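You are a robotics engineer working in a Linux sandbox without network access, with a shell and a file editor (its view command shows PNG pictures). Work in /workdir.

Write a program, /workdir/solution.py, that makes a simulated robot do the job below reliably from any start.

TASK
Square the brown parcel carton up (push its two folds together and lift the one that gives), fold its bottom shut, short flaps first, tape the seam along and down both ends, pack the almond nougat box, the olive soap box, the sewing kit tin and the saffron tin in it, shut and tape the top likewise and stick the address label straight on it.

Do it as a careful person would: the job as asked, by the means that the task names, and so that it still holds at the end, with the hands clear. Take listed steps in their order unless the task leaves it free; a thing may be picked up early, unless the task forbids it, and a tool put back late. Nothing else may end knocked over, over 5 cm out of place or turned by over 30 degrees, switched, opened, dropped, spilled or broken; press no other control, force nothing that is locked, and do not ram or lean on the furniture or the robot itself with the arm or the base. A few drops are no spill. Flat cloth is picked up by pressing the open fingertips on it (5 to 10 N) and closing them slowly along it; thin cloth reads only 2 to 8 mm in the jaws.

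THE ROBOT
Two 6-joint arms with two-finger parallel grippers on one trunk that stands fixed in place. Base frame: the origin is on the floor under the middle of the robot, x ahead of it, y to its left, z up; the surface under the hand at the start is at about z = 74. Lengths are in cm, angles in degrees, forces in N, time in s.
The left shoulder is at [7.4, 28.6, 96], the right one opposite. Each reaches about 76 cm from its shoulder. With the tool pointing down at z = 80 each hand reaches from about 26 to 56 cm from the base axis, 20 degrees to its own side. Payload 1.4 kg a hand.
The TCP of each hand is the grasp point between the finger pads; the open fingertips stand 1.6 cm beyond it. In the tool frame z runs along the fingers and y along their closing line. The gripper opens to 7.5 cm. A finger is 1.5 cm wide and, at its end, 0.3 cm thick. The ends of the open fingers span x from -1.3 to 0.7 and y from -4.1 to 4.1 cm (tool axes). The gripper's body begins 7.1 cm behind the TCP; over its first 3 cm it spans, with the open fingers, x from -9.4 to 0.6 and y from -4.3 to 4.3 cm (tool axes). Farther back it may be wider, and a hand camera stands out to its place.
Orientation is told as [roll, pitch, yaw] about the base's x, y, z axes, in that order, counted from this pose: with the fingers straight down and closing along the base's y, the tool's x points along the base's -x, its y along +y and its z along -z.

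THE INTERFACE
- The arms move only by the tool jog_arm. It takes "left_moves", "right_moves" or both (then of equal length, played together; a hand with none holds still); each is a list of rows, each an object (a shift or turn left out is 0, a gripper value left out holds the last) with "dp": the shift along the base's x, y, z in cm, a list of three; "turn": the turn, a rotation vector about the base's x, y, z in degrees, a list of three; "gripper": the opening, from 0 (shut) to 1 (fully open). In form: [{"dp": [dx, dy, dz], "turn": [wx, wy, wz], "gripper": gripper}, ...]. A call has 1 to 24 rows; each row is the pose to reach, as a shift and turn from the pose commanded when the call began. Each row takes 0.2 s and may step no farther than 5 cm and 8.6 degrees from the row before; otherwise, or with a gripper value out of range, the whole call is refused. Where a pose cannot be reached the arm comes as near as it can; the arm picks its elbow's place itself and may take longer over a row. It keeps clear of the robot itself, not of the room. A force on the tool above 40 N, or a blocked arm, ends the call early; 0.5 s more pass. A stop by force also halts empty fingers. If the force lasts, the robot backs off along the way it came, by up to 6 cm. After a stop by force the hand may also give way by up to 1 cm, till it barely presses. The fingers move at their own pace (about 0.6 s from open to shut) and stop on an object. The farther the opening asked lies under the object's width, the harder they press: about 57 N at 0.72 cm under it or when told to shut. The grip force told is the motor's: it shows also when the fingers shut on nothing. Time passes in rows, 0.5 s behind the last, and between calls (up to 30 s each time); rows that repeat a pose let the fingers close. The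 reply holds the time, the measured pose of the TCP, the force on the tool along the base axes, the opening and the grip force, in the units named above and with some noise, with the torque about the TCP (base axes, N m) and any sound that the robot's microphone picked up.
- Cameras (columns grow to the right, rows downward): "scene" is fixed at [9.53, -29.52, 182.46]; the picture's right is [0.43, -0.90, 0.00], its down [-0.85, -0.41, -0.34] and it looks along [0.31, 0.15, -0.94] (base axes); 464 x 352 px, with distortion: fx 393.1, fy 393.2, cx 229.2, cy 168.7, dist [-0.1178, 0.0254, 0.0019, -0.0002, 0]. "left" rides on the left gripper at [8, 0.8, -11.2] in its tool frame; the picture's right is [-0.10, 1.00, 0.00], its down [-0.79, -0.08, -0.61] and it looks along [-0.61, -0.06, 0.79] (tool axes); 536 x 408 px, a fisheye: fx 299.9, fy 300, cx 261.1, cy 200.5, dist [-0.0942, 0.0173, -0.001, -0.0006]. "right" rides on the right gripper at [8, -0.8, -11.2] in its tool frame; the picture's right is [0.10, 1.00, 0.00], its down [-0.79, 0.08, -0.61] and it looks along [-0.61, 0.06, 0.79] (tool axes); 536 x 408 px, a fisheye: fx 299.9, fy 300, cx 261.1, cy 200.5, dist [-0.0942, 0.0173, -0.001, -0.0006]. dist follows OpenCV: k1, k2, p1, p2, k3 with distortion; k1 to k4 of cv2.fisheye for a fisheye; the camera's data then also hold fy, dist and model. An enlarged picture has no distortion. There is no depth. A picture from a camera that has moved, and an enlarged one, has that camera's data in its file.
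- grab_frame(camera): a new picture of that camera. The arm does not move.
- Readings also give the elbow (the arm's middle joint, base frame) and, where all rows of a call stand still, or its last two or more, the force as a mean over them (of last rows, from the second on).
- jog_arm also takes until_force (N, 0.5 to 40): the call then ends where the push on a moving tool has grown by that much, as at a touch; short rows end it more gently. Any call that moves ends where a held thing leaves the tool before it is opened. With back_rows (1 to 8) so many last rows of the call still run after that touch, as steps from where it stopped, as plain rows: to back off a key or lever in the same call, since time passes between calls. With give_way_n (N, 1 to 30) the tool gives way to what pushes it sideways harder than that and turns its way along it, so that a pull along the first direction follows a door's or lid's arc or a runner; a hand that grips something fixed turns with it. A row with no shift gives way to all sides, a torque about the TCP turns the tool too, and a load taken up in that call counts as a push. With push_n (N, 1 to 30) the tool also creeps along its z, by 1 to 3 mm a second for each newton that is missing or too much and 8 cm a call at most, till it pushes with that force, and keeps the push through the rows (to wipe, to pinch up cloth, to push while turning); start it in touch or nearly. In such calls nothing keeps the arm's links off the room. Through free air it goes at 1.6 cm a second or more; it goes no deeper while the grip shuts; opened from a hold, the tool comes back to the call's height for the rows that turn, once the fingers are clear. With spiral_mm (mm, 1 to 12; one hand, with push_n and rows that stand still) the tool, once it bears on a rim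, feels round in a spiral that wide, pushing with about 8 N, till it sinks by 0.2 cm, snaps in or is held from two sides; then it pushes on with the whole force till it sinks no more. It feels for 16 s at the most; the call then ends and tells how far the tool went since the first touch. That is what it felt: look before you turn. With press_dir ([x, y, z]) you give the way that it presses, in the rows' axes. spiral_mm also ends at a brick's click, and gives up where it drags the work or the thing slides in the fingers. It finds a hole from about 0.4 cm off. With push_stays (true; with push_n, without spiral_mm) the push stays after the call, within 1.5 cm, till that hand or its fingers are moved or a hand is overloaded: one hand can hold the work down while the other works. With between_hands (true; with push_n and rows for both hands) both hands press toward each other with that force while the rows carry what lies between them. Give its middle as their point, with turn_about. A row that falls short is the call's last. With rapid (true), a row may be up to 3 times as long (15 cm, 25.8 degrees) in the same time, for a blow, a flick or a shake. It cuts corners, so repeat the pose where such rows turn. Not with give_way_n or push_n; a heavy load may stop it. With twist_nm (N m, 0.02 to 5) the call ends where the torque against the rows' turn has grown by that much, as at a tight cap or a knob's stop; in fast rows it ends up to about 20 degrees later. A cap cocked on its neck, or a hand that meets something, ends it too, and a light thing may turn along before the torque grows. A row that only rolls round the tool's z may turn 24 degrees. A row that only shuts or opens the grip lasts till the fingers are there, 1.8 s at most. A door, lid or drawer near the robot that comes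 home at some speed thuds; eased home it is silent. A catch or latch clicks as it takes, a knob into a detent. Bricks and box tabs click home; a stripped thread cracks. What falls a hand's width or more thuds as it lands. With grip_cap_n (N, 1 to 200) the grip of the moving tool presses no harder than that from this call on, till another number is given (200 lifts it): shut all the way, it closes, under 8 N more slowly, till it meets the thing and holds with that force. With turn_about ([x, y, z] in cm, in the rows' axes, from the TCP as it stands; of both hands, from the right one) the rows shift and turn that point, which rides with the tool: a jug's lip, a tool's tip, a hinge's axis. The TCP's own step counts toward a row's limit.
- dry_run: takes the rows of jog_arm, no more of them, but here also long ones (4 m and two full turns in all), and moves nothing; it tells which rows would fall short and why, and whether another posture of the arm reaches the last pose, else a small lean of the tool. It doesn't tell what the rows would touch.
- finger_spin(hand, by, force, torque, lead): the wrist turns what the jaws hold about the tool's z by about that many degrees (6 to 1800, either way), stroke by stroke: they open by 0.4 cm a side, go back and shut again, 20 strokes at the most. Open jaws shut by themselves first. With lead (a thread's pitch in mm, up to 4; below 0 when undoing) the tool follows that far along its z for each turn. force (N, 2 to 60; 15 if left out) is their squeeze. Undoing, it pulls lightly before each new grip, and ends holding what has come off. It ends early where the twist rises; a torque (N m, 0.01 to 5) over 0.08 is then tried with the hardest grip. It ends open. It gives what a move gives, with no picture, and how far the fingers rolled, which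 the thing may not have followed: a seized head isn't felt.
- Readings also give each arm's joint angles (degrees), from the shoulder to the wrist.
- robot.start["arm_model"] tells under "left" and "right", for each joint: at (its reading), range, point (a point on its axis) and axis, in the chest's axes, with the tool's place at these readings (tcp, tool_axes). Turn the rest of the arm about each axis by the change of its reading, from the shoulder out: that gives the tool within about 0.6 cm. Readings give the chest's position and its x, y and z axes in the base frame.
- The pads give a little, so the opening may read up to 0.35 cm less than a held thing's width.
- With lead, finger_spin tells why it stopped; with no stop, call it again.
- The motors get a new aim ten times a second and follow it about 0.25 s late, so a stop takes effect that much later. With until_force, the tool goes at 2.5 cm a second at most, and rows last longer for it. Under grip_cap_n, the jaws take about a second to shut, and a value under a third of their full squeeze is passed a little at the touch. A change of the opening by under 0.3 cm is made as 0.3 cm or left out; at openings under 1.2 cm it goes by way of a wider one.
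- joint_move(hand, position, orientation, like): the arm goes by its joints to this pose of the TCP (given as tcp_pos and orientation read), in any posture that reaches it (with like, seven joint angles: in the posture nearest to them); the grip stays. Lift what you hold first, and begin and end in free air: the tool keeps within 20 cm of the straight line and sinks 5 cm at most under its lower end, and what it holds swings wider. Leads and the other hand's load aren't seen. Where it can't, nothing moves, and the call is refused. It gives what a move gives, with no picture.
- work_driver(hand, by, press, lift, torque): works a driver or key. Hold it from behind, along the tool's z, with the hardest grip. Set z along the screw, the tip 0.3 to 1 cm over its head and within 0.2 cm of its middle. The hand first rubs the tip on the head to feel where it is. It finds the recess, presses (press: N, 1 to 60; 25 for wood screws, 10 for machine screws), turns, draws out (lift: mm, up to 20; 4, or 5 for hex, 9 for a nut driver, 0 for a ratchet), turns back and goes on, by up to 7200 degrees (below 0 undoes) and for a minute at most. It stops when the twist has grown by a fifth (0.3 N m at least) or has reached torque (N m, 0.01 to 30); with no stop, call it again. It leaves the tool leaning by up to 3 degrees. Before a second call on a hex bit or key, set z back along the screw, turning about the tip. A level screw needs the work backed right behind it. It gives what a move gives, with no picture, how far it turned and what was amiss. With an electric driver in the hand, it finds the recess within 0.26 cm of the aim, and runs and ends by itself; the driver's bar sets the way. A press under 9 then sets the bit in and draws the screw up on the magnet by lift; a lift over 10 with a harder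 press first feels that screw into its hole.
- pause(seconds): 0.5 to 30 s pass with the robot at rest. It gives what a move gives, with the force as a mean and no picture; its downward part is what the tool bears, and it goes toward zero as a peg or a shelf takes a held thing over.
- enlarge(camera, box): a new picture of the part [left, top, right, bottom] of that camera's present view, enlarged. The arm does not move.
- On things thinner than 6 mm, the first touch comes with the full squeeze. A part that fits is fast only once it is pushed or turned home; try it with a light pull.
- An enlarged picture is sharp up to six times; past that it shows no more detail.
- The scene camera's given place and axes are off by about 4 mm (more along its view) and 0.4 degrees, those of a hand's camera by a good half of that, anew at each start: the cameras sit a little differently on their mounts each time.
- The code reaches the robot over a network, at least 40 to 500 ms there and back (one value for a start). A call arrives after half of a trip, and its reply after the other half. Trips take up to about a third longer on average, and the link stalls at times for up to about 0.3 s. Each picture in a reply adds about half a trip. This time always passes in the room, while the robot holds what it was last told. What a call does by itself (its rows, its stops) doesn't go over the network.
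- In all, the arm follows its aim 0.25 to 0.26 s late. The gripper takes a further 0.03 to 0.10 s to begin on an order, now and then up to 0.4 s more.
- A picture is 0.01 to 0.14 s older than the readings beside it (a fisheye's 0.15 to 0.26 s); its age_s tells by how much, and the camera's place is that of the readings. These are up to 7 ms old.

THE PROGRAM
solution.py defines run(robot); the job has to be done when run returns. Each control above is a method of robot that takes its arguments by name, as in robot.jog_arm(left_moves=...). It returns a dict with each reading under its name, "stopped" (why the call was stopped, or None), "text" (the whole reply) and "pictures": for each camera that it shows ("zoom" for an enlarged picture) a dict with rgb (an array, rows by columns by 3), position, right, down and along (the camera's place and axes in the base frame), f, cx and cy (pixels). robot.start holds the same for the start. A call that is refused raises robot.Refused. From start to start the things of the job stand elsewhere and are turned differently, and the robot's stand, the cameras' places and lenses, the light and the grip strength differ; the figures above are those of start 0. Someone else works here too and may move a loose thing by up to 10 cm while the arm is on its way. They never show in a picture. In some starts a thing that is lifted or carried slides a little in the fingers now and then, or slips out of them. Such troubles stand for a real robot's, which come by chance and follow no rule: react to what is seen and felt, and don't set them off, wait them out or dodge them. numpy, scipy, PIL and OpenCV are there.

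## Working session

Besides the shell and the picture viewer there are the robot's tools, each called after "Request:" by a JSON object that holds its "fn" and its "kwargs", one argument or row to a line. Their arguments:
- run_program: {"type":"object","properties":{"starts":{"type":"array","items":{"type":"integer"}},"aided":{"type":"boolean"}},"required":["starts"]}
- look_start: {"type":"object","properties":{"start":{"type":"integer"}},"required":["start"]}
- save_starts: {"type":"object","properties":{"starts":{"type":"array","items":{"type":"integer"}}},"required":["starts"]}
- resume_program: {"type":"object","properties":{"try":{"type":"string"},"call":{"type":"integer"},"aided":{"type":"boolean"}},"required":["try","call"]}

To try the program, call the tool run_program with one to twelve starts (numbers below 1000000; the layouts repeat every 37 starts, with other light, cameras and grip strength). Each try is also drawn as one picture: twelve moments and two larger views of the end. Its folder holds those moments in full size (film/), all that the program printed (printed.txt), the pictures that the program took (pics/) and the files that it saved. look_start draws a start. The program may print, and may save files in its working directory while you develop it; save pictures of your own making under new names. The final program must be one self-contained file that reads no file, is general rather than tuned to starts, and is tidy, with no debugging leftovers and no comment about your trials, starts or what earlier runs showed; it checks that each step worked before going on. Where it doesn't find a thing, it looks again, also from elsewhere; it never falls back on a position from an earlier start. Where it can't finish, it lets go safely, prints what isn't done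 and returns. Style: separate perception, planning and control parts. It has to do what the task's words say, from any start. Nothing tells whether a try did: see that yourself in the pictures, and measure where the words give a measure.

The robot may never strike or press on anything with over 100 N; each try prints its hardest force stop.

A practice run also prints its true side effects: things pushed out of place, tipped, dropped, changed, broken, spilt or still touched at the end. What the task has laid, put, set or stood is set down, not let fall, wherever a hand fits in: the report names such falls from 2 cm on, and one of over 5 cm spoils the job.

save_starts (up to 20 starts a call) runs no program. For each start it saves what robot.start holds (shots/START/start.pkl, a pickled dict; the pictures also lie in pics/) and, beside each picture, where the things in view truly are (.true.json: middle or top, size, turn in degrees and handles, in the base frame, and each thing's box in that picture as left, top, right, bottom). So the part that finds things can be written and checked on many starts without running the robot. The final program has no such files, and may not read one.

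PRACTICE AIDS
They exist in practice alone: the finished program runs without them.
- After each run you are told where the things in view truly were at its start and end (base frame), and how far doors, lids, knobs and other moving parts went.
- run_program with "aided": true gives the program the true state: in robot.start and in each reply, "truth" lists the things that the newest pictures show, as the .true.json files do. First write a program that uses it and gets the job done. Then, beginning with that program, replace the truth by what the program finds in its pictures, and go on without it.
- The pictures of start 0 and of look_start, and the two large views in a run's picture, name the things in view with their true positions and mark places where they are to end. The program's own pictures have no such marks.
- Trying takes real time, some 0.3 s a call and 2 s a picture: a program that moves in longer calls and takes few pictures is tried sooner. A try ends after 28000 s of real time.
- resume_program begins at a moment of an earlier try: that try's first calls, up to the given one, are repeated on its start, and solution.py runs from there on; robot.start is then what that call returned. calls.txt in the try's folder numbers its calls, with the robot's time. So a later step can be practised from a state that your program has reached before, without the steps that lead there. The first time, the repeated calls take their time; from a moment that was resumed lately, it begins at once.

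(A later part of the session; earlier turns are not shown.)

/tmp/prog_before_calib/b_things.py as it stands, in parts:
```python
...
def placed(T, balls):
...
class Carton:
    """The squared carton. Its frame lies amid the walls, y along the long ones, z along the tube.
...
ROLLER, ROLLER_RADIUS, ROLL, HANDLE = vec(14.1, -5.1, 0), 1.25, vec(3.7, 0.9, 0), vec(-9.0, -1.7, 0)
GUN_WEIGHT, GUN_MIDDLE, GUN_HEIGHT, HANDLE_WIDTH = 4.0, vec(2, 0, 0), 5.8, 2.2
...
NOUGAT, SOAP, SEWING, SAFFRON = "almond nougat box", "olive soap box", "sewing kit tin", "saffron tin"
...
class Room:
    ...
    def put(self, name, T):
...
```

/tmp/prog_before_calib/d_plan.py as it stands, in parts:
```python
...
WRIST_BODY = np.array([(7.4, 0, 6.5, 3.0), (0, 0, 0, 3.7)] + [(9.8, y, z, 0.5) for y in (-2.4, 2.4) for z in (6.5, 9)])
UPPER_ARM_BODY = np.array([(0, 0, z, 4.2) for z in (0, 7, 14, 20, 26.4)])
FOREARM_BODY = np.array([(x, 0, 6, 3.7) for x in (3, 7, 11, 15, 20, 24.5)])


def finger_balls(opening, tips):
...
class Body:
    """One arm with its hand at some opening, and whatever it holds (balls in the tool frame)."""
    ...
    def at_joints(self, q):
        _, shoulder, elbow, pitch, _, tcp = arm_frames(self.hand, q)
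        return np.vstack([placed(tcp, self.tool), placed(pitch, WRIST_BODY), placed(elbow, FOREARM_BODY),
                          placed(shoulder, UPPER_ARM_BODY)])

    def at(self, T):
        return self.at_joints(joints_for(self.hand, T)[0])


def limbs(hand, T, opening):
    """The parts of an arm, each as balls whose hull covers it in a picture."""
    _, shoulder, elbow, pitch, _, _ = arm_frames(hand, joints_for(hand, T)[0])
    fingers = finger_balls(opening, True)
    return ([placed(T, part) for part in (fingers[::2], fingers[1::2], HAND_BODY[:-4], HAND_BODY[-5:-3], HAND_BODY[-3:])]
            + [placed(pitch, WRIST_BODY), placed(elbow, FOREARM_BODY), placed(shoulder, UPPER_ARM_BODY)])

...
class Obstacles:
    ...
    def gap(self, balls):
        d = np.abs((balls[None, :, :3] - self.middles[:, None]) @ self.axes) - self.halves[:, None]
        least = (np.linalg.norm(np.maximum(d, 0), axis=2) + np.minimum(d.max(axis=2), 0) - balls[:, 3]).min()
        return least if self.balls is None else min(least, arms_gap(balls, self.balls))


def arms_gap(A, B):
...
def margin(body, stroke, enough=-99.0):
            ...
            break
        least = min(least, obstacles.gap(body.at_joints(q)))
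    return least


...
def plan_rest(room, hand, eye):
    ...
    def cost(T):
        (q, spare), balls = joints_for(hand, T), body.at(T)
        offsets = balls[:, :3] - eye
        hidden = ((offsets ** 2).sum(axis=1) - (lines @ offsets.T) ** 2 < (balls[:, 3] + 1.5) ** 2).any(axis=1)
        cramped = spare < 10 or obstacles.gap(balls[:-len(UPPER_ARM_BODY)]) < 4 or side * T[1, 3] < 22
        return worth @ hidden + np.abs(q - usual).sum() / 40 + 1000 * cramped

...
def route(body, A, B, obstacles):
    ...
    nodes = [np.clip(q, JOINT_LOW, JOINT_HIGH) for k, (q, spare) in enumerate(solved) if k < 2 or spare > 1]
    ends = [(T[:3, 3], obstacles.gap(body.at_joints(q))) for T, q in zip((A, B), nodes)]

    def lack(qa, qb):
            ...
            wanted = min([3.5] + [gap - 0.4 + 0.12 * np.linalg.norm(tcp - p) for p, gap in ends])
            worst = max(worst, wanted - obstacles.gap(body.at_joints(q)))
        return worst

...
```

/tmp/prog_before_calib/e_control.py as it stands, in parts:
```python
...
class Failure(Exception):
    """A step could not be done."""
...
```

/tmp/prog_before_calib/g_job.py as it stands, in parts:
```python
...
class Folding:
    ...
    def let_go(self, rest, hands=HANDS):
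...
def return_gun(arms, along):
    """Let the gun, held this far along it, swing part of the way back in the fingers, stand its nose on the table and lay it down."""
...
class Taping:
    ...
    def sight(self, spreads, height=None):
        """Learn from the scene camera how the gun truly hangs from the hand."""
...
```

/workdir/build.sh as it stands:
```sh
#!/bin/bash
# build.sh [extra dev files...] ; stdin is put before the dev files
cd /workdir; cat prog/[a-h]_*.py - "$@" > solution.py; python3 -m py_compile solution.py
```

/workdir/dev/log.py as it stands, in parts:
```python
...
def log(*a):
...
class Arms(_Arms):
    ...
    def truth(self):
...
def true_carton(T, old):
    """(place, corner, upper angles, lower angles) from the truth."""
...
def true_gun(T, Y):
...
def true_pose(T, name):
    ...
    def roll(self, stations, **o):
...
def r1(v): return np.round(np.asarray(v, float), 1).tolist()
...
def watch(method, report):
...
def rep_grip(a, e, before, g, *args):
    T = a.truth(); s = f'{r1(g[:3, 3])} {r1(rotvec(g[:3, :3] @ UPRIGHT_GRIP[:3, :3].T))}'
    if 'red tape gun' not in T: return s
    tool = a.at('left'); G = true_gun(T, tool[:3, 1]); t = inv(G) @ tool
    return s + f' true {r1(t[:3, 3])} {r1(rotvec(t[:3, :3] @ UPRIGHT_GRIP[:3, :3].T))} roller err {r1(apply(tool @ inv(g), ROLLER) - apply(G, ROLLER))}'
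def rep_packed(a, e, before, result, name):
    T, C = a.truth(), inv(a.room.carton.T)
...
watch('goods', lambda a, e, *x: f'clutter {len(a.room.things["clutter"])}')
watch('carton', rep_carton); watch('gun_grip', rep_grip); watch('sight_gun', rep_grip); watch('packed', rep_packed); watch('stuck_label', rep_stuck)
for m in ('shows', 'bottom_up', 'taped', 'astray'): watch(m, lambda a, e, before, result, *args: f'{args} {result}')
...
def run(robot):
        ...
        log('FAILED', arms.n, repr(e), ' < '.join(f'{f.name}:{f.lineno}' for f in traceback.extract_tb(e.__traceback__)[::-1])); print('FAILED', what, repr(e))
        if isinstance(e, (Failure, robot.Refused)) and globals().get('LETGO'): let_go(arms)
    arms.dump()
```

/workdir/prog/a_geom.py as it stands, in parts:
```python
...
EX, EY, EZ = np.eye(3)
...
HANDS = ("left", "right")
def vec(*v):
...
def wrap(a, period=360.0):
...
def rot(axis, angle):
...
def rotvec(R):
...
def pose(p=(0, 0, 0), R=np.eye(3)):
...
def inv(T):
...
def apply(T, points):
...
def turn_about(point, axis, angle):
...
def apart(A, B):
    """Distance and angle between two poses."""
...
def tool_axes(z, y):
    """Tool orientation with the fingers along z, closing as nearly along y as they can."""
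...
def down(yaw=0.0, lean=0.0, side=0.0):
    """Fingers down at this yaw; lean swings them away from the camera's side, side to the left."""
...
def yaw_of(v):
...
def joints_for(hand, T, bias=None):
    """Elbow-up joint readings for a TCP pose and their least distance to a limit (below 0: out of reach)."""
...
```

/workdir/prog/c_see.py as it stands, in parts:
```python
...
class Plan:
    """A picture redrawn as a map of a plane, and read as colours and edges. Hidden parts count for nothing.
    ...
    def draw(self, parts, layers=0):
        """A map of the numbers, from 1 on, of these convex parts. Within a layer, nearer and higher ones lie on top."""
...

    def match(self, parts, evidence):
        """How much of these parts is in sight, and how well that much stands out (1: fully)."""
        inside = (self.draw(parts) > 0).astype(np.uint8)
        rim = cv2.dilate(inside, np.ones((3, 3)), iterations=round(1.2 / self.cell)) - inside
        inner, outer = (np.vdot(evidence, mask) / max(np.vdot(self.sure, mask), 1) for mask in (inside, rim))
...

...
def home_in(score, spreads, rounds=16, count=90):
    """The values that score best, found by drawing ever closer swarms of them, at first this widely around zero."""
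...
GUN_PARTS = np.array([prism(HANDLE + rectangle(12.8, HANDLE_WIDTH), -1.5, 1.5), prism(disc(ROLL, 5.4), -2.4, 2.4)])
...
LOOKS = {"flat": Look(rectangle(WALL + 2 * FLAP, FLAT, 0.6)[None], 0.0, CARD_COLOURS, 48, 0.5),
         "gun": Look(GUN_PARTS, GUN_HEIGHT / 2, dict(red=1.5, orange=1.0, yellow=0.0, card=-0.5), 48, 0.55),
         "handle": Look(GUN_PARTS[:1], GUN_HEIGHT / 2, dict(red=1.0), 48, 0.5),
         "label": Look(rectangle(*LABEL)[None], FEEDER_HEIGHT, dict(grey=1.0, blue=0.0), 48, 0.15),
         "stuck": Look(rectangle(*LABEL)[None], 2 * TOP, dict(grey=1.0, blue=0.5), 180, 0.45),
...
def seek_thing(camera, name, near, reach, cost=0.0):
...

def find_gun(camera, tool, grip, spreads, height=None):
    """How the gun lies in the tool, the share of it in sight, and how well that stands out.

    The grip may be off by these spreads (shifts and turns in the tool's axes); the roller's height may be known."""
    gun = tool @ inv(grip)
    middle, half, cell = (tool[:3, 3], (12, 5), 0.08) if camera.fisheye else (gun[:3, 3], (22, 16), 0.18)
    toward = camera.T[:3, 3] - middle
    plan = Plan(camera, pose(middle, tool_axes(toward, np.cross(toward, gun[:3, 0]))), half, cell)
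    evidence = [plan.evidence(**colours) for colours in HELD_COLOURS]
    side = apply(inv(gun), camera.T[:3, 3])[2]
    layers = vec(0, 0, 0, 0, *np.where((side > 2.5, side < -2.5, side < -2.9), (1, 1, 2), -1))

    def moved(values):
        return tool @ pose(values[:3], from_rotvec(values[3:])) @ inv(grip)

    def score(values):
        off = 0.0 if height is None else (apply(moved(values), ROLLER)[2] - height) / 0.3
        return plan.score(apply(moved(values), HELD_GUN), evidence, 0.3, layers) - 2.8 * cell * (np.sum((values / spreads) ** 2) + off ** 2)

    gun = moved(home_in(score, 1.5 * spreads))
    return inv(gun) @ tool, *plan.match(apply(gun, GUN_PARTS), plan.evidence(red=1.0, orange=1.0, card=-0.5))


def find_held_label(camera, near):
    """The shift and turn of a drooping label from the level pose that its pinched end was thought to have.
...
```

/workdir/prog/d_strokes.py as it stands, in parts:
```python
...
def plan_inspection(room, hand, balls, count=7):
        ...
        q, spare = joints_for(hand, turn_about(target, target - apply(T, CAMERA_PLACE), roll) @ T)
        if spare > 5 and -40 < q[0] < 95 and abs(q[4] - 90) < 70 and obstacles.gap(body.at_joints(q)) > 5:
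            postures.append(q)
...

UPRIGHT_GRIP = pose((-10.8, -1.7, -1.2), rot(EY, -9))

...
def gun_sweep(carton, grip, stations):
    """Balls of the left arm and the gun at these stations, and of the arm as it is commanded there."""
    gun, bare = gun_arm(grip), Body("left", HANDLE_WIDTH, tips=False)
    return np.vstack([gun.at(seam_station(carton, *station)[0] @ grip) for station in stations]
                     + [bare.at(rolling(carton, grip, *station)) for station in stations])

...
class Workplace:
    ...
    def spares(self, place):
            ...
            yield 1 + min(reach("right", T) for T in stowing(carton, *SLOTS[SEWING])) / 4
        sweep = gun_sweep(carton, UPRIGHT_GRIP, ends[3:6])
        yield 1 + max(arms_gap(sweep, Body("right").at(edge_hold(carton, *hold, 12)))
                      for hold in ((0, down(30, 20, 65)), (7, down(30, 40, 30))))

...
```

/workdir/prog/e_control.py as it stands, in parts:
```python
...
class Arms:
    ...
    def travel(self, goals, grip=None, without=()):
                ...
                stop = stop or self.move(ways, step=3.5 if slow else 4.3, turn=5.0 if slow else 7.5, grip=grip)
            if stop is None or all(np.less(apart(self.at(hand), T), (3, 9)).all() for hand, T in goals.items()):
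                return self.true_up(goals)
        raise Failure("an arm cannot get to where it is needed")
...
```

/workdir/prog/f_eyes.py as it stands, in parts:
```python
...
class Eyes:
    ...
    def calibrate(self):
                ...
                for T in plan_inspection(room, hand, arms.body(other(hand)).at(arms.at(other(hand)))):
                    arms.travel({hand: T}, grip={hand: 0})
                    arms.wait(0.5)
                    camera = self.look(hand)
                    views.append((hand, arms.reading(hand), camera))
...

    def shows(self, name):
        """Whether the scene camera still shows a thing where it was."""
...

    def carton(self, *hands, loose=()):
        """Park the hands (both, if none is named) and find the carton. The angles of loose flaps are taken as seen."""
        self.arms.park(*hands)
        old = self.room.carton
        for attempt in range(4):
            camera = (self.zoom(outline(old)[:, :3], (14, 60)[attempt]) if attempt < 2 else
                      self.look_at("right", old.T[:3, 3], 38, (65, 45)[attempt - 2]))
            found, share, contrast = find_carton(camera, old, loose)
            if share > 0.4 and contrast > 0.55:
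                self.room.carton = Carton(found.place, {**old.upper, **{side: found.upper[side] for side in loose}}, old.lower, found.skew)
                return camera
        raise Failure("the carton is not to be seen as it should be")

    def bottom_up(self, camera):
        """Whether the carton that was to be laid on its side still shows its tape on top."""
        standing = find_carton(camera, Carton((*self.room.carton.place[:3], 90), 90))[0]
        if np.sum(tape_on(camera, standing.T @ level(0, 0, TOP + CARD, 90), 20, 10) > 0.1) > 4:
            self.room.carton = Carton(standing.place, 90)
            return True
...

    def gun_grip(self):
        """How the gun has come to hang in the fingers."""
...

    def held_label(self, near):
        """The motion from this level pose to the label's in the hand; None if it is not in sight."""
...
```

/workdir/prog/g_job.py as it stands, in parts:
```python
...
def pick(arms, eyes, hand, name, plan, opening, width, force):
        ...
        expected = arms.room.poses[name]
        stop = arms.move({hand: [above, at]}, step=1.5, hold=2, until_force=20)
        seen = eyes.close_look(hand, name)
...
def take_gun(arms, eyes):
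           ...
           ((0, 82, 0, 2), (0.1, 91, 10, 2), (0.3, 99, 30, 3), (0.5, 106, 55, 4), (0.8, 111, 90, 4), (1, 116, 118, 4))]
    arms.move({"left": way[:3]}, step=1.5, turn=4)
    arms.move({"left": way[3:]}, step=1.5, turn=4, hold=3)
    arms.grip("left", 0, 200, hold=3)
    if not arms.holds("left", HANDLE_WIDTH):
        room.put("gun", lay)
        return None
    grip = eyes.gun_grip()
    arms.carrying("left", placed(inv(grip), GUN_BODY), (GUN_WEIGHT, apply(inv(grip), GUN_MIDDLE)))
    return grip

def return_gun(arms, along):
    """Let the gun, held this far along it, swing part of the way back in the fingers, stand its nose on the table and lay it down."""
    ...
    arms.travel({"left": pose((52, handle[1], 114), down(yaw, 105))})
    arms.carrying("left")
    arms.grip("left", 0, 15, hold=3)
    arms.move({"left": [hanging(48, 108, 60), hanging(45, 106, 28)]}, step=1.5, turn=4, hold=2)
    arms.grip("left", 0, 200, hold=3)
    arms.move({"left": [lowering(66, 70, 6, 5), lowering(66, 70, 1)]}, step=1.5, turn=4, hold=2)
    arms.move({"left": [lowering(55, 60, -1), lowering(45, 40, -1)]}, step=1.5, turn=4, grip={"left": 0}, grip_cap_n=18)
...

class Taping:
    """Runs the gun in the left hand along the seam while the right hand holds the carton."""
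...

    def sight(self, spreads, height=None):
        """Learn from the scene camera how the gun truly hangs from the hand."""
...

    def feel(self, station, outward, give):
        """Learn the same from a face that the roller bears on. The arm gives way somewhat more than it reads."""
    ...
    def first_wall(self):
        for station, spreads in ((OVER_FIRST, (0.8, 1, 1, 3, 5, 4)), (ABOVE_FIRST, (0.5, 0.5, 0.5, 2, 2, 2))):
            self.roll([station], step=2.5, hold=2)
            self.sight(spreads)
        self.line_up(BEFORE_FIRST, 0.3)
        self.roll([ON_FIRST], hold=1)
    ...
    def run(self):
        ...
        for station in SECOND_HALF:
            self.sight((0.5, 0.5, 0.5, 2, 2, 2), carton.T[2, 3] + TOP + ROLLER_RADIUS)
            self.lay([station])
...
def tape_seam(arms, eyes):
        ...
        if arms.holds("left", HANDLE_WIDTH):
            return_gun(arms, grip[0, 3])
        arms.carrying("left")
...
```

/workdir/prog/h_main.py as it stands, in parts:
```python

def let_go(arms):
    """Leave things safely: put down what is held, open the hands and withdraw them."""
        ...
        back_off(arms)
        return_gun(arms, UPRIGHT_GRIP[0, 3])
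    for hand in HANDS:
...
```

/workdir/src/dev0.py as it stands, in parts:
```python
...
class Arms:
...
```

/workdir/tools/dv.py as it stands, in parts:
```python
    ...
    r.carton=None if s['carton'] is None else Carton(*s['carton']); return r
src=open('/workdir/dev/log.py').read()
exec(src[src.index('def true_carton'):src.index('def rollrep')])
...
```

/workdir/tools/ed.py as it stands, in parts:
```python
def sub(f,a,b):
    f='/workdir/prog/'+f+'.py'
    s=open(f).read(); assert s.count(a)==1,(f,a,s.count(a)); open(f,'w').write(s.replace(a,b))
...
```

View /workdir/v/m.png

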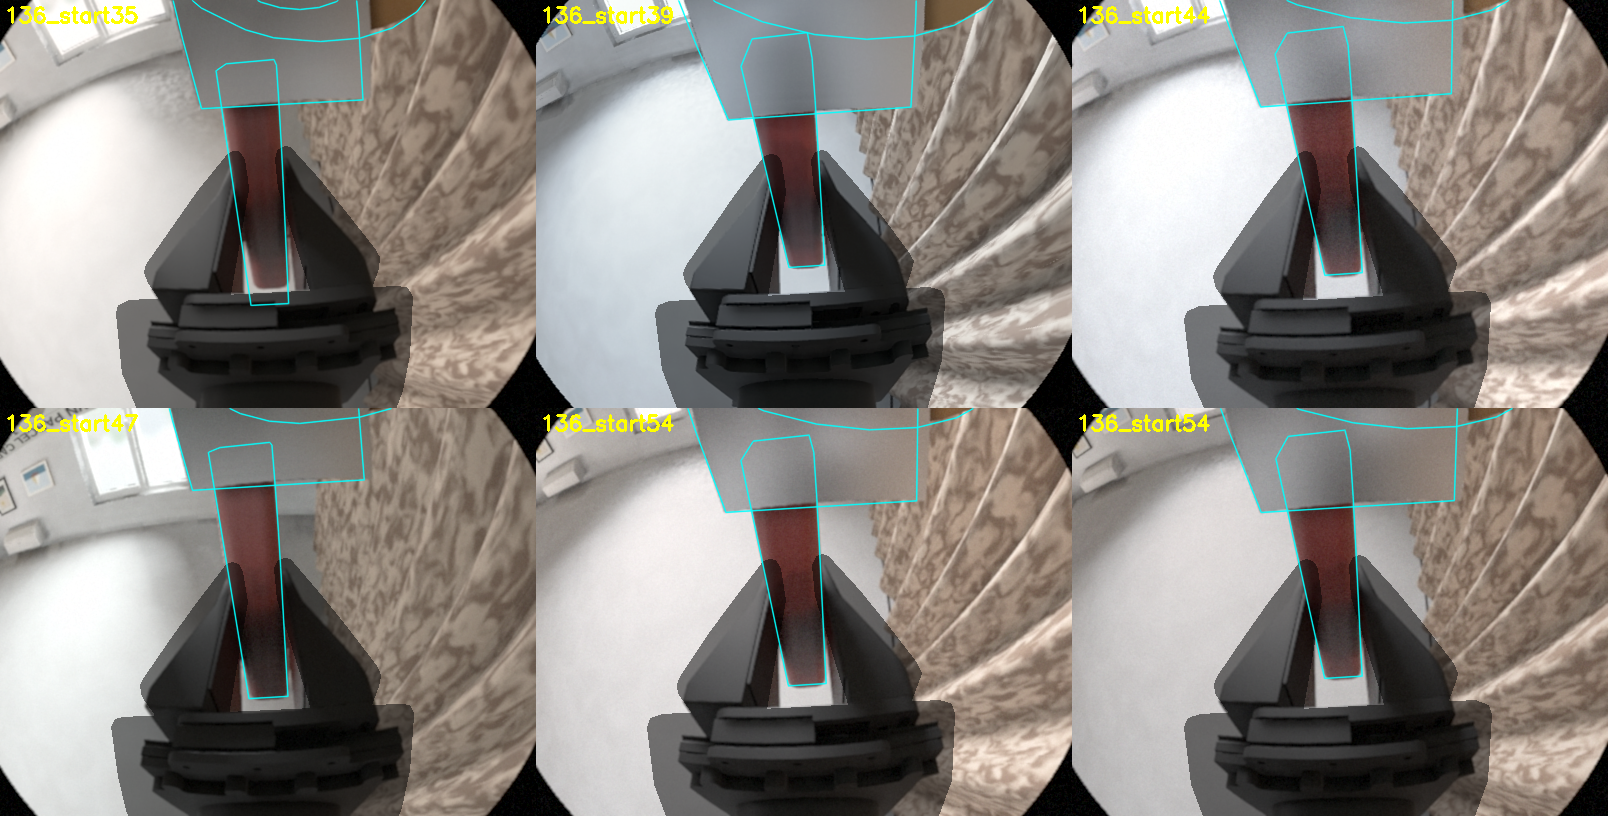

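```bash
cd /workdir; cat tools/ed.py; export OMP_NUM_THREADS=1 OPENBLAS_NUM_THREADS=1; cat > /tmp/e.py <<'E'
exec(open('/workdir/tools/ed.py').read())
P='/workdir/prog/'
# self-collision
sub(P+'d_plan.py','''FOREARM_BODY = np.array([(x, 0, 6, 3.7) for x in (3, 7, 11, 15, 20, 24.5)])
''','''FOREARM_BODY = np.array([(x, 0, 6, 3.7) for x in (3, 7, 11, 15, 20, 24.5)])
ELBOW_GUARD = np.array([(3, 0, 5.3, 7.2), (11, 0, 5, 4.6)])  # the robot keeps its other arm this far off
''')
sub(P+'d_plan.py','''        return np.vstack([placed(tcp, self.tool), placed(pitch, WRIST_BODY), placed(elbow, FOREARM_BODY),
                          placed(shoulder, UPPER_ARM_BODY)])

    def at(self, T):
        return self.at_joints(joints_for(self.hand, T)[0])
''','''        return np.vstack([placed(tcp, self.tool), placed(pitch, WRIST_BODY), placed(elbow, FOREARM_BODY),
                          placed(shoulder, UPPER_ARM_BODY), placed(elbow, ELBOW_GUARD)])

    def at(self, T):
        return self.at_joints(joints_for(self.hand, T)[0])

    def room(self, q, obstacles):
        """How much room the arm has in this posture: to the blocks, to the other arm and to its own shoulder."""
        balls = self.at_joints(q)
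        solid = balls[:-len(ELBOW_GUARD)]
        return min(obstacles.gap(solid), math.inf if obstacles.balls is None else arms_gap(balls, obstacles.balls),
                   arms_gap(solid[:len(self.tool)], solid[-len(UPPER_ARM_BODY):]) - 0.5 if q[2] > 110 else math.inf)
''')
sub(P+'d_plan.py','''        least = (np.linalg.norm(np.maximum(d, 0), axis=2) + np.minimum(d.max(axis=2), 0) - balls[:, 3]).min()
        return least if self.balls is None else min(least, arms_gap(balls, self.balls))
''','''        return (np.linalg.norm(np.maximum(d, 0), axis=2) + np.minimum(d.max(axis=2), 0) - balls[:, 3]).min()
''')
sub(P+'d_plan.py','least = min(least, obstacles.gap(body.at_joints(q)))','least = min(least, body.room(q, obstacles))')
sub(P+'d_plan.py','''        (q, spare), balls = joints_for(hand, T), body.at(T)
''','''        (q, spare), balls = joints_for(hand, T), body.at(T)[:-len(ELBOW_GUARD)]
''')
sub(P+'d_plan.py','cramped = spare < 10 or obstacles.gap(balls[:-len(UPPER_ARM_BODY)]) < 4 or side * T[1, 3] < 22','cramped = spare < 10 or body.room(q, obstacles) < 3.5 or side * T[1, 3] < 22')
sub(P+'d_plan.py','obstacles.gap(body.at_joints(q))) for T, q in zip((A, B), nodes)]','body.room(q, obstacles)) for T, q in zip((A, B), nodes)]')
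sub(P+'d_plan.py','wanted - obstacles.gap(body.at_joints(q)))','wanted - body.room(q, obstacles))')
sub(P+'d_strokes.py','and obstacles.gap(body.at_joints(q)) > 5:','and body.room(q, obstacles) > 5:')
sub(P+'d_strokes.py','UPRIGHT_GRIP = pose((-10.8, -1.7, -1.2), rot(EY, -9))','UPRIGHT_GRIP = pose((-9.6, -1.3, 0.2), rot(EY, -6))')
sub(P+'d_strokes.py','''        yield 1 + max(arms_gap(sweep, Body("right").at(edge_hold(carton, *hold, 12)))
                      for hold in ((0, down(30, 20, 65)), (7, down(30, 40, 30))))''','''        yield max(arms_gap(sweep, Body("right").at(edge_hold(carton, *hold, 12)))
                  for hold in ((-4, down(35, 25, 65)), (4, down(35, 25, 65)), (7, down(35, 40, 45))))''')
sub(P+'d_strokes.py','''    gun, bare = gun_arm(grip), Body("left", HANDLE_WIDTH, tips=False)
    return np.vstack([gun.at(seam_station(carton, *station)[0] @ grip) for station in stations]
                     + [bare.at(rolling(carton, grip, *station)) for station in stations])''','''    gun, bare = gun_arm(grip), Body("left", HANDLE_WIDTH)
    return np.vstack([gun.at(seam_station(carton, *station)[0] @ grip) for station in stations]
                     + [bare.at(rolling(carton, grip, *station)) for station in stations])''')
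sub(P+'d_strokes.py','sweep = gun_sweep(carton, UPRIGHT_GRIP, ends[3:6])','sweep = gun_sweep(carton, UPRIGHT_GRIP, (SECOND_HALF[-1], *ends[3:6]))')
# travel
sub(P+'e_control.py','''            if stop is None or all(np.less(apart(self.at(hand), T), (3, 9)).all() for hand, T in goals.items()):
''','''            if stop is None or all(np.less(apart(self.bearing(hand, self.at(hand)), T), (3, 9)).all()
                                   or np.less(apart(self.at(hand), T), (3, 9)).all() for hand, T in goals.items()):
''')
# seeing
sub(P+'c_see.py','''    def match(self, parts, evidence):
        """How much of these parts is in sight, and how well that much stands out (1: fully)."""
        inside = (self.draw(parts) > 0).astype(np.uint8)
''','''    def match(self, parts, evidence, layers=0, first=None):
        """How much of these parts, or of the first few, is in sight, and how well that much stands out (1: fully)."""
        drawn = self.draw(parts, layers)
        inside = ((drawn > 0) & (drawn <= (first or len(parts)))).astype(np.uint8)
''')
between(P+'c_see.py','def find_gun(','def find_held_label','''def find_gun(camera, tool, grip, spreads, height=None):
    """The pose of the gun in the tool, the share of it in sight, and how well that stands out.

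    The grip may be off by these spreads (shifts and turns in the tool's axes); the roller's height may be known."""
    gun = tool @ inv(grip)
    middle, half, cell = (apply(gun, HANDLE), (13, 6), 0.09) if camera.fisheye else (gun[:3, 3], (22, 16), 0.18)
    toward = camera.T[:3, 3] - middle
    plan = Plan(camera, pose(middle, tool_axes(toward, np.cross(toward, gun[:3, 0]))), half, cell)
    evidence = [plan.evidence(**colours) for colours in HELD_COLOURS]
    side = apply(inv(gun), camera.T[:3, 3])[2]
    layers = vec(0, 0, 0, 0, *np.where((side > 2.5, side < -2.5, side < -2.9), (1, 1, 2), -1))

    def moved(values):
        return tool @ nudge(values) @ inv(grip)

    def score(values):
        off = 0.0 if height is None else (apply(moved(values), ROLLER)[2] - height) / 0.3
        return plan.score(apply(moved(values), HELD_GUN), evidence, 0.3, layers) - 2.8 * cell * (np.sum((values / spreads) ** 2) + off ** 2)

    gun = moved(home_in(score, 1.5 * spreads))
    return gun, *plan.match(apply(gun, HELD_GUN), plan.evidence(red=1.0, orange=1.0, card=-0.5), layers, len(GUN_PARTS))


''')
between(P+'f_eyes.py','    def gun_grip(self):','    def held_label','''    def gun_grip(self, grip, swing):
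        """How the gun hangs in the fingers, if it may have slid in this grip and swung by about so many degrees."""
        tool = self.arms.at("left")
        gun, _, contrast = find_gun(self.look("left"), tool, grip, vec(1.5, 0.1, 0.1 + swing / 30, 1, swing, 1))
        seen = inv(gun) @ tool
        return pose((seen[0, 3], *grip[1:3, 3]), rot(EY, rotvec(seen[:3, :3])[1])) if contrast > 0.25 else grip

    def sight_roller(self, grip, swing, height=None):
        """Where the scene camera sees the gun's roller; None if the gun is not well in sight."""
        tool = self.arms.at("left")
        camera = self.zoom(apply(tool @ inv(grip), HELD_GUN.reshape(-1, 3)), 22)
        gun, share, contrast = find_gun(camera, tool, grip, vec(0.3, 0.5, 0.4, 1.5, swing, 2), height)
        return apply(gun, ROLLER) if share > 0.25 and contrast > 0.25 else None

''')
between(P+'f_eyes.py','    def carton(self','    def bottom_up','''    def carton(self, *hands, loose=()):
        """Park the hands (both, if none is named) and find the carton. The angles of loose flaps are taken as seen.

        Where it stands out poorly from what is behind it, two pictures have to agree."""
        self.arms.park(*hands)
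        old, places = self.room.carton, []
        for attempt in range(4):
            camera = (self.zoom(outline(old)[:, :3], (14, 60)[attempt]) if attempt < 2 else
                      self.look_at("right", old.T[:3, 3], 38, (65, 45)[attempt - 2]))
            found, share, contrast = find_carton(camera, old, loose)
            agrees = any(np.less(apart(found.T, T), (1.0, 4)).all() for T in places)
            if share > 0.4 and contrast > (0.35 if agrees else 0.55):
                self.room.carton = Carton(found.place, {**old.upper, **{side: found.upper[side] for side in loose}}, old.lower, found.skew)
                return camera
            places.append(found.T)
        raise Failure("the carton is not to be seen as it should be")

''')
sub(P+'f_eyes.py','''    def shows(self, name):''','''    def flat_stays(self):
        """Whether what the arms leave in sight of the flat carton is still where it was."""
        near = self.room.poses["flat"]
        camera = self.zoom(apply(near, LOOKS["flat"].parts[0]), 35)
        seen, share, contrast = fit_thing(camera, "flat", seek_thing(camera, "flat", near, (14, 14), 0.5))
        if share < 0.2 or (contrast > 0.4 and np.less(apart(near, seen), (1.0, 3)).all()):
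            return True
        self.arms.park()
        return np.less(apart(near, self.flat()), (1.0, 3)).all()

    def shows(self, name):''')
sub(P+'f_eyes.py','''                    arms.travel({hand: T}, grip={hand: 0})
                    arms.wait(0.5)
''','''                    with contextlib.suppress(Failure):
                        arms.travel({hand: T}, grip={hand: 0})
                    arms.wait(0.5)
''')
sub(P+'g_job.py','''    for attempt in range(4):
        flat = room.poses["flat"]
        offset = plan_fold_hold(room, flat)
        arms.travel(beside_folds(flat, offset, 7), grip=dict.fromkeys(HANDS, 0))
        if np.less(apart(flat, eyes.flat()), (0.8, 3)).all():
            break
''','''    stays = False
    for attempt in range(4):
        flat = room.poses["flat"]
        offset = plan_fold_hold(room, flat)
        arms.travel(beside_folds(flat, offset, 7), grip=dict.fromkeys(HANDS, 0))
        if stays or attempt == 3:
            break
        stays = eyes.flat_stays()
''')
sub(P+'g_job.py','        stop = arms.move({hand: [above, at]}','        arms.move({hand: [above, at]}')
E
python3 /tmp/e.py
```

```text
def sub(f,a,b):
    f='/workdir/prog/'+f+'.py'
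    s=open(f).read(); assert s.count(a)==1,(f,a,s.count(a)); open(f,'w').write(s.replace(a,b))
def between(f,a,b,new):
    f='/workdir/prog/'+f+'.py'
    s=open(f).read(); assert s.count(a)==1,(f,a,s.count(a)); i=s.index(a); j=s.index(b,i+1) if b else len(s); open(f,'w').write(s[:i]+new+s[j:])Traceback (most recent call last):
  File "/tmp/e.py", line 4, in <module>
    sub(P+'d_plan.py','''FOREARM_BODY = np.array([(x, 0, 6, 3.7) for x in (3, 7, 11, 15, 20, 24.5)])
    ~~~^^^^^^^^^^^^^^^^^^^^^^^^^^^^^^^^^^^^^^^^^^^^^^^^^^^^^^^^^^^^^^^^^^^^^^^^^^^^^^^^^^^^^^^^^^^^^
    ''','''FOREARM_BODY = np.array([(x, 0, 6, 3.7) for x in (3, 7, 11, 15, 20, 24.5)])
    ^^^^^^^^^^^^^^^^^^^^^^^^^^^^^^^^^^^^^^^^^^^^^^^^^^^^^^^^^^^^^^^^^^^^^^^^^^^^^^^^^^
    ELBOW_GUARD = np.array([(3, 0, 5.3, 7.2), (11, 0, 5, 4.6)])  # the robot keeps its other arm this far off
    ^^^^^^^^^^^^^^^^^^^^^^^^^^^^^^^^^^^^^^^^^^^^^^^^^^^^^^^^^^^^^^^^^^^^^^^^^^^^^^^^^^^^^^^^^^^^^^^^^^^^^^^^^
    ''')
    ^^^^
  File "<string>", line 3, in sub
FileNotFoundError: [Errno 2] No such file or directory: '/workdir/prog//workdir/prog/d_plan.py.py'
```

```bash
cd /workdir; export OMP_NUM_THREADS=1 OPENBLAS_NUM_THREADS=1; sed -i "s/P+'\([a-z_]*\)\.py'/'\1'/" /tmp/e.py; python3 /tmp/e.py; cat > /tmp/e.py <<'E'
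exec(open('/workdir/tools/ed.py').read())
sub('g_job','''    arms.move({"left": way[:3]}, step=1.5, turn=4)
    arms.move({"left": way[3:]}, step=1.5, turn=4, hold=3)
''','''    arms.move({"left": way[:3]}, step=1.5, turn=4)
    arms.carrying("left", weight=(GUN_WEIGHT, np.zeros(3)))
    arms.move({"left": way[3:]}, step=1.5, turn=4, hold=3)
''')
sub('g_job','''        room.put("gun", lay)
        return None
    grip = eyes.gun_grip()
''','''        arms.carrying("left")
        room.put("gun", lay)
        return None
    grip = eyes.gun_grip(UPRIGHT_GRIP, 5)
''')
between('g_job','def return_gun(','class Taping','''def return_gun(arms, eyes, grip):
    """Let the gun swing part of the way back in the fingers, stand its nose on the table and lay it down."""
    home = arms.room.gun_home
    yaw, nose = yaw_of(home[:3, 0]), apply(home, (15.3, 0, -GUN_HEIGHT / 2))
    y = apply(home, HANDLE)[1]

    def hanging(x, z, lean):
        return at_handle(vec(x, y, z), yaw, lean, GUN_WEIGHT)

    def lowering(tilt, lean, force, up=0.0):
        return at_handle(apply(turn_about(nose, home[:3, 1], tilt), handle) + up * EZ, yaw, lean, force)

    arms.travel({"left": pose((52, y, 114), down(yaw, 95))})
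    arms.carrying("left")
    arms.grip("left", 0, 15, hold=3)
    arms.move({"left": [hanging(48, 108, 60)]}, step=1.5, turn=4, hold=0)
    for force in (15, 11, 8):
        arms.move({"left": [hanging(45, 106, 28)]}, step=1.5, turn=4, hold=3, grip={"left": 0}, grip_cap_n=force)
        arms.grip("left", 0, 200, hold=3)
        grip = eyes.gun_grip(pose(grip[:3, 3], rot(EY, 38)), 14)
        bend = 180 - rotvec(grip[:3, :3])[1]
        if bend < 151:
            break
    handle, tilt = apply(home, (grip[0, 3] - 0.5, HANDLE[1], 0)), np.clip(bend - 74, 60, 70)
    arms.move({"left": [lowering(tilt, bend - tilt, 6, 5), lowering(tilt, bend - tilt, 1)]}, step=1.5, turn=4, hold=2)
    arms.move({"left": [lowering(54, bend - tilt - 10, -1), lowering(45, 45, -1)]}, step=1.5, turn=4, grip={"left": 0}, grip_cap_n=18)
    arms.move({"left": [lowering(tilt, lean, 0) for tilt, lean in ((35, 24), (25, 8), (12, 0), (0, 0))]}, step=1.5, turn=4, hold=2)
    arms.grip("left", 5.5)
    arms.move({"left": [at_handle(handle + 8 * EZ, yaw)]})
    arms.room.put("gun", home)


''')
between('g_job','    def sight(self','    def feel','''    def sight(self, swing, height=None):
        """Learn from the scene camera how far the gun has swung across the seam."""
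        seen, tool = self.eyes.sight_roller(self.grip, swing, height), self.arms.at("left")
        if seen is not None:
            roller = apply(tool @ inv(self.grip), ROLLER)
            lever = np.cross(tool[:3, 1], roller - tool[:3, 3]) @ self.across
            self.grip = self.grip @ pose(R=rot(EY, -math.degrees((seen - roller) @ self.across / lever)))

''')
sub('g_job','''        for station, spreads in ((OVER_FIRST, (0.8, 1, 1, 3, 5, 4)), (ABOVE_FIRST, (0.5, 0.5, 0.5, 2, 2, 2))):
            self.roll([station], step=2.5, hold=2)
            self.sight(spreads)
''','''        self.roll([OVER_FIRST], step=2.5, hold=2)
        self.sight(5)
        self.roll([ABOVE_FIRST], step=2.0, hold=3)
        self.grip = self.eyes.gun_grip(self.grip, 0.5)
        self.sight(2.5)
''')
sub('g_job','self.sight((0.5, 0.5, 0.5, 2, 2, 2), carton.T','self.sight(2.5, carton.T')
sub('g_job','return_gun(arms, grip[0, 3])','return_gun(arms, eyes, grip)')
sub('h_main','return_gun(arms, UPRIGHT_GRIP[0, 3])','return_gun(arms, eyes, UPRIGHT_GRIP)')
sub('h_main','def let_go(arms):','def let_go(arms, eyes):')
sub('h_main','                let_go(arms)','                let_go(arms, eyes)')
s=open('/workdir/dev/log.py').read()
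s=s.replace("let_go(arms)","let_go(arms, eyes)").replace("watch('sight_gun', rep_grip)","watch('sight_roller', rep_roller); watch('flat_stays', lambda a, e, b, r: str(r))")
s=s.replace("def rep_packed","""def rep_roller(a, e, before, seen, grip, *args):
    T = a.truth(); tool = a.at('left'); C = inv(a.room.carton.T)[:3, :3]; read = apply(tool @ inv(grip), ROLLER)
    if 'red tape gun' not in T: return 'no truth ' + ('None' if seen is None else f'{r1(C @ (seen - read))}')
    true = apply(true_gun(T, tool[:3, 1]), ROLLER)
    return f'read err {r1(C @ (read - true))} seen err ' + ('None' if seen is None else f'{r1(C @ (seen - true))}') + f' true n {apply(inv(a.room.carton.T), true)[0]:.1f}'
def rep_packed""")
s=s.replace("{r1(rotvec(g[:3, :3] @ UPRIGHT_GRIP[:3, :3].T))}","{rotvec(g[:3, :3])[1]:.1f}").replace("{r1(rotvec(t[:3, :3] @ UPRIGHT_GRIP[:3, :3].T))}","{rotvec(t[:3, :3])[1]:.1f}")
open('/workdir/dev/log.py','w').write(s)
E
python3 /tmp/e.py; echo "" | ./build.sh dev/log.py; cat > /tmp/a.py <<'E'
exec(open('/workdir/tools/dv.py').read())
for v in views('sight_gun','136*'):
    cam=eye(v); tool=v['at']['left']; G=true_gun(v['truth'],tool[:3,1]); t=inv(G)@tool; C=inv(Carton(*v['room']['carton']).T)[:3,:3]
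    h=v['args'][2] if len(v['args'])>2 else None
    grip=pose((t[0,3]+0.2,-1.3,0.2),rot(EY,rotvec(t[:3,:3])[1]+2))
    g,s,c=find_gun(cam,tool,grip,vec(0.3,0.5,0.4,1.5,3,2),h)
    print(v['run'],v['n'],C@(apply(tool@inv(grip),ROLLER)-apply(G,ROLLER)),C@(apply(g,ROLLER)-apply(G,ROLLER)),round(s,2),round(c,2))
for v in views('gun_grip','136*'):
    cam=eye(v); tool=v['at']['left']; G=true_gun(v['truth'],tool[:3,1]); t=inv(G)@tool
    g,s,c=find_gun(cam,tool,UPRIGHT_GRIP,vec(1.5,0.1,0.27,1,5,1)); g=inv(g)@tool
    print(v['run'],g[:3,3],rotvec(g[:3,:3])[1].round(1),t[:3,3],rotvec(t[:3,:3])[1].round(1),round(s,2),round(c,2))
E
python3 /tmp/a.py
```

```text
136_start35 163 [ 0.37 -0.53  0.36] [-0.09  0.08  0.14] 0.62 0.51
136_start35 165 [ 0.18 -0.29  0.6 ] [-0.   -0.   -0.13] 0.72 0.57
136_start35 174 [ 0.36 -0.39  0.38] [-0.12 -0.22  0.17] 0.76 0.62
136_start35 176 [ 0.32 -0.67  0.17] [-0.2  -0.64  0.11] 0.57 0.44
136_start35 178 [ 0.13 -1.02 -0.39] [ 0.5  -0.66 -0.05] 0.75 0.54
136_start39 169 [0.56 0.19 0.14] [0.22 0.05 0.06] 0.29 0.54
136_start39 171 [0.37 0.15 0.09] [ 0.07 -0.05 -0.22] 0.77 0.61
136_start39 181 [ 0.52 -0.02  0.2 ] [ 0.13 -0.02  0.03] 0.39 0.63
136_start39 183 [0.59 0.09 0.2 ] [ 0.08 -0.26  0.12] 0.7 0.38
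136_start39 185 [ 0.63 -0.31  0.11] [ 0.47 -0.64 -0.03] 0.26 0.52
136_start44 166 [ 0.62 -0.05  0.2 ] [ 0.25  0.15 -0.07] 0.7 0.57
136_start44 168 [0.64 0.13 0.09] [ 0.24  0.32 -0.8 ] 0.83 0.6
136_start44 178 [ 0.77 -0.13  0.24] [-0.06 -0.1  -0.05] 0.75 0.61
136_start44 180 [ 0.7  -0.48  0.18] [-0.03 -0.89  0.09] 0.55 0.43
136_start44 182 [ 0.56 -0.68 -0.18] [-0.04 -0.48 -0.02] 0.7 0.39
136_start47 176 [0.68 0.13 0.19] [ 0.22  0.28 -0.08] 0.76 0.47
136_start47 178 [ 0.58  0.35 -0.11] [ 0.23  0.28 -0.3 ] 0.85 0.57
136_start47 187 [0.8  0.21 0.13] [ 0.31 -0.5   0.2 ] 0.79 0.57
136_start47 189 [ 0.58 -0.2   0.26] [0.23 0.16 0.07] 0.7 0.45
136_start47 191 [ 0.66 -0.3   0.17] [0.13 0.16 0.19] 0.82 0.38
136_start54 163 [1.   0.75 0.14] [ 0.21  0.6  -0.16] 0.67 0.59
136_start54 165 [ 0.87 -0.31  0.31] [ 0.44  0.22 -0.25] 0.82 0.64
136_start54 200 [0.73 0.53 0.19] [ 0.23  0.46 -0.08] 0.69 0.61
136_start54 202 [ 0.79  0.51 -0.15] [ 0.12  0.29 -0.46] 0.75 0.62
136_start54 211 [0.85 0.25 0.1 ] [0.22 0.08 0.  ] 0.76 0.61
136_start54 213 [0.89 0.11 0.23] [ 0.17 -0.33  0.15] 0.6 0.46
136_start54 215 [ 0.93 -0.09  0.24] [-0.01  0.05  0.24] 0.73 0.54
136_start54 257 [0.92 0.72 0.16] [ 0.18  0.6  -0.14] 0.68 0.61
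136_start54 259 [ 0.89  0.43 -0.14] [ 0.23  0.72 -0.84] 0.77 0.66
136_start54 270 [1.03 0.2  0.14] [ 0.14 -0.32  0.16] 0.75 0.6
136_start54 272 [1.07 0.07 0.24] [-0.1  -1.68  0.19] 0.63 0.39
136_start54 274 [ 0.98 -0.25  0.11] [ 0.31 -0.33  0.04] 0.72 0.56
136_start35 [-9.25 -1.5   0.15] -4.5 [-8.92 -1.55 -0.23] -0.0 0.72 0.69
136_start39 [-9.63 -1.51 -0.36] -11.4 [-9.88 -1.53 -0.02] -10.8 0.79 0.78
136_start44 [-9.53 -1.52 -0.27] -8.0 [-9.71 -1.55  0.14] -7.5 0.81 0.72
136_start47 [-9.59 -1.55 -0.34] 2.2 [-9.25 -1.5   0.18] 3.6 0.7 0.82
136_start54 [-9.5  -1.51 -0.22] -6.9 [-9.23 -1.33  0.67] -5.6 0.8 0.72
136_start54 [-9.71 -1.52 -0.38] -9.8 [-9.34 -1.34  0.44] -8.4 0.8 0.75
136_start54 [-9.52 -1.51 -0.32] -9.3 [-9.3  -1.38  0.57] -8.4 0.79 0.73
```

```bash
cd /workdir; export OMP_NUM_THREADS=1 OPENBLAS_NUM_THREADS=1; cat > /tmp/a.py <<'E'
exec(open('/workdir/tools/dv.py').read())
import time
for pat in ('136*','134*'):
  for v in views('carton',pat):
    old=Carton(*v['before']['room']['carton'])
    up=old.upper; ph=v['phase']
    if up['near']==53: loose=('near','far')
    elif up['left']==95 and up['far']==0 or (up['right']==95 and up['far']==0): loose=('left','right')
    else: continue
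    try: cam=eye(v)
    except Exception as e: continue
    t0=time.time(); f,s,c=find_carton(cam,old,loose); tr=true_carton(v['truth'],f)[2]
    print(v['run'],v['n'],ph.split('/')[0][:10],old.lower,[(k,int(f.upper[k]),tr.get(k)) for k in loose],round(time.time()-t0,1))
E
python3 /tmp/a.py
```

```text
136_start35 118 fold_botto 0.0 [('left', 100, 92), ('right', 98, 100)] 0.4
136_start35 147 fold_botto 0.0 [('near', 55, 53), ('far', 55, 53)] 0.4
136_start39 123 fold_botto 0.0 [('left', 98, None), ('right', 92, None)] 0.5
136_start39 153 fold_botto 0.0 [('near', 77, None), ('far', 54, None)] 0.5
136_start44 121 fold_botto 0.0 [('left', 103, 94), ('right', 99, 100)] 0.6
136_start44 150 fold_botto 0.0 [('near', 55, 53), ('far', 54, 53)] 0.5
136_start47 124 fold_botto 0.0 [('left', 98, 96), ('right', 99, 101)] 0.5
136_start47 160 fold_botto 0.0 [('near', 55, 53), ('far', 53, 53)] 0.6
136_start54 117 fold_botto 0.0 [('left', 118, None), ('right', 98, None)] 0.7
136_start54 147 fold_botto 0.0 [('near', 55, 53), ('far', 53, None)] 0.5
134_start35 76 _run_modul 0.0 [('left', 99, 95), ('right', 99, 101)] 0.5
134_start35 105 fold_botto 0.0 [('near', 54, 53), ('far', 54, 53)] 0.5
134_start35 274 _run_modul 90 [('left', 132, 111), ('right', 105, 99)] 0.4
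134_start35 307 fold_top 90 [('near', 56, 53), ('far', 52, 53)] 0.4
134_start41 79 _run_modul 0.0 [('left', 109, 104), ('right', 103, 104)] 0.6
134_start41 118 fold_botto 0.0 [('near', 55, 53), ('far', 53, None)] 0.5
134_start44 74 _run_modul 0.0 [('left', 101, 100), ('right', 100, 103)] 0.5
134_start44 105 fold_botto 0.0 [('near', 51, 53), ('far', 54, 53)] 0.5
134_start44 112 settle 0.0 [('near', 54, 53), ('far', 54, 53)] 0.5
134_start44 278 _run_modul 90 [('left', 29, 112), ('right', 99, 98)] 0.6
134_start44 311 fold_top 90 [('near', 55, 53), ('far', 54, 53)] 0.4
134_start54 90 _run_modul 0.0 [('left', 112, 104), ('right', 101, 104)] 0.6
134_start54 134 fold_botto 0.0 [('near', 55, 53), ('far', 53, None)] 0.5
134_start54 139 settle 0.0 [('near', 55, 53), ('far', 53, None)] 0.5
```

```bash
cd /workdir; export OMP_NUM_THREADS=1 OPENBLAS_NUM_THREADS=1; python3 tools/lg.py 134_start54 5 12; cat > /tmp/a.py <<'E'
exec(open('/workdir/tools/dv.py').read())
ims=[]
for v in views('close_look','134_start54'):
    name=v['args'][1]
    if name!=SEWING: continue
    cam=eye(v); near=v['before']['room']['poses'][name]
    T,s,c=fit_thing(cam,name,seek_thing(cam,name,near,(12,12),0.3)); print(v['n'],T[:3,3],s,c,lightness(cam,name,T),v['at']['right'][:3,3])
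    ims.append(label(overlay(cam,apply(near,LOOKS[name].parts),(255,0,0),overlay(cam,apply(T,LOOKS[name].parts))),str(v['n'])))
montage(ims[:6],3,500)
E
python3 /tmp/a.py
```

```text
#### 134_start54
5 [225] close_look nougat [46.8,-50.7] 87 err [0.6,0.1,0.0] 4
5 [227] close_look nougat [47.6,-53.3] 87 err [1.3,-1.8,0.0] 3
5 [229] close_look nougat [47.3,-53.3] 88 err [1.0,-1.8,0.0] 4
5 [231] close_look nougat [46.0,-53.0] 89 err [-0.3,-1.5,0.0] 4
5 [238] packed True [(nougat,[-3.1,1.4,-3.2],1)]
6 [240] close_look soap [62.7,-40.1] 43 err [1.6,-2.0,0.0] 2
6 [242] close_look soap [61.9,-40.0] 43 err [0.8,-1.9,0.0] 2
6 [244] close_look soap [61.2,-39.5] 42 err [0.1,-1.4,0.0] 1
6 [252] packed True [(nougat,[-2.6,1.4,-3.4],0),(soap,[4.0,-1.1,-3.1],3)]
7 [254] close_look kit UNSEEN
7 [256] find kit [70.0,-50.0] 84 err [0.6,-0.5,0.0] 0
7 [259] close_look kit [77.1,-50.9] 2 err [7.7,-1.4,0.0] -82
7 STOP 260 hover/travel stopped in row 13 (right hand): the force on the tool passed its limit at 40 N (the readings are from after th
7 SHORT 260 hover/travel right row 13 (row 13: the arm is stretched; short by 2.4 cm and 7.0 degrees)
7 STOP 261 hover/travel stopped in row 9 (right hand): the force on the tool passed its limit at 40 N (the readings are from after the
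7 STOP 262 hover/travel stopped in row 4 (right hand): the force on the tool passed its limit at 40 N (the readings are from after the
7 FAILED 262 Failure(an arm cannot get to where it is needed) travel:1571 < hover:2139 < pick:2152 < pack:2354 < <lambda>:2426 < run:2611
254 [ 77.2 -51.2  75.2] 1.0 0.2912766 2.560519 [ 68.82 -49.75  82.65]
259 [ 77.12 -50.9   75.2 ] 1.0 0.31123894 2.5302327 [ 69.52 -49.94  83.58]
```

View /workdir/v/m.png

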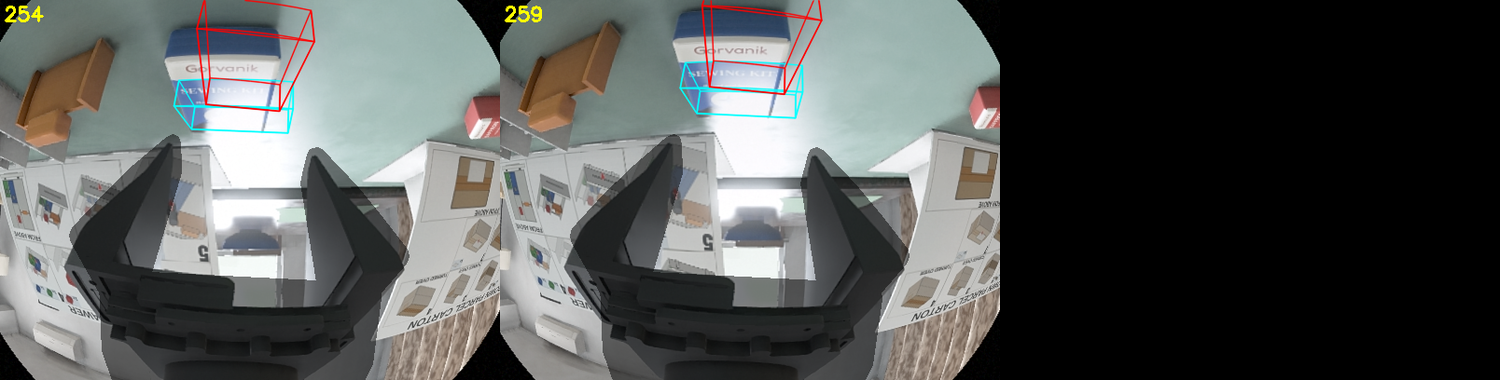

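```bash
cd /workdir; export OMP_NUM_THREADS=1 OPENBLAS_NUM_THREADS=1; cat > /tmp/a.py <<'E'
exec(open('/workdir/tools/dv.py').read())
S=collections.defaultdict(list)
for v in views('close_look','13[346]*'):
    name=v['args'][1]; part='handle' if name=='gun' else name
    try: cam=eye(v); t=true_pose(v['truth'],name)
    except Exception as e: continue
    near=v['before']['room']['poses'][name]
    T,s,c=fit_thing(cam,part,seek_thing(cam,part,near,(12,12),0.3))
    ok=np.linalg.norm((T-t)[:2,3])<3.2 and abs(wrap(yaw_of(T[:3,0])-yaw_of(t[:3,0]),180))<12
    S[name,bool(ok)].append((round(float(c),2),round(float(s),1)))
for k,v in sorted(S.items()): print(k,len(v),sorted(v)[:9],sorted(v)[len(v)//2])
E
python3 /tmp/a.py
```

```text
('almond nougat box', True) 8 [(0.4, 1.0), (0.42, 1.0), (0.43, 1.0), (0.46, 0.9), (0.48, 1.0), (0.54, 1.0), (0.58, 1.0), (0.6, 1.0)] (0.48, 1.0)
('gun', True) 42 [(0.75, 1.0), (0.76, 1.0), (0.79, 1.0), (0.81, 0.9), (0.84, 0.9), (0.85, 0.9), (0.87, 1.0), (0.88, 0.9), (0.88, 1.0)] (0.91, 1.0)
('label', True) 1 [(0.24, 1.0)] (0.24, 1.0)
('olive soap box', True) 7 [(0.28, 1.0), (0.32, 1.0), (0.38, 0.9), (0.55, 1.0), (0.58, 1.0), (0.58, 1.0), (0.59, 1.0)] (0.55, 1.0)
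('saffron tin', True) 4 [(0.55, 1.0), (0.58, 1.0), (0.64, 1.0), (0.68, 1.0)] (0.64, 1.0)
('sewing kit tin', False) 2 [(0.29, 1.0), (0.31, 1.0)] (0.31, 1.0)
('sewing kit tin', True) 4 [(0.29, 1.0), (0.54, 1.0), (0.63, 1.0), (0.67, 1.0)] (0.63, 1.0)
```

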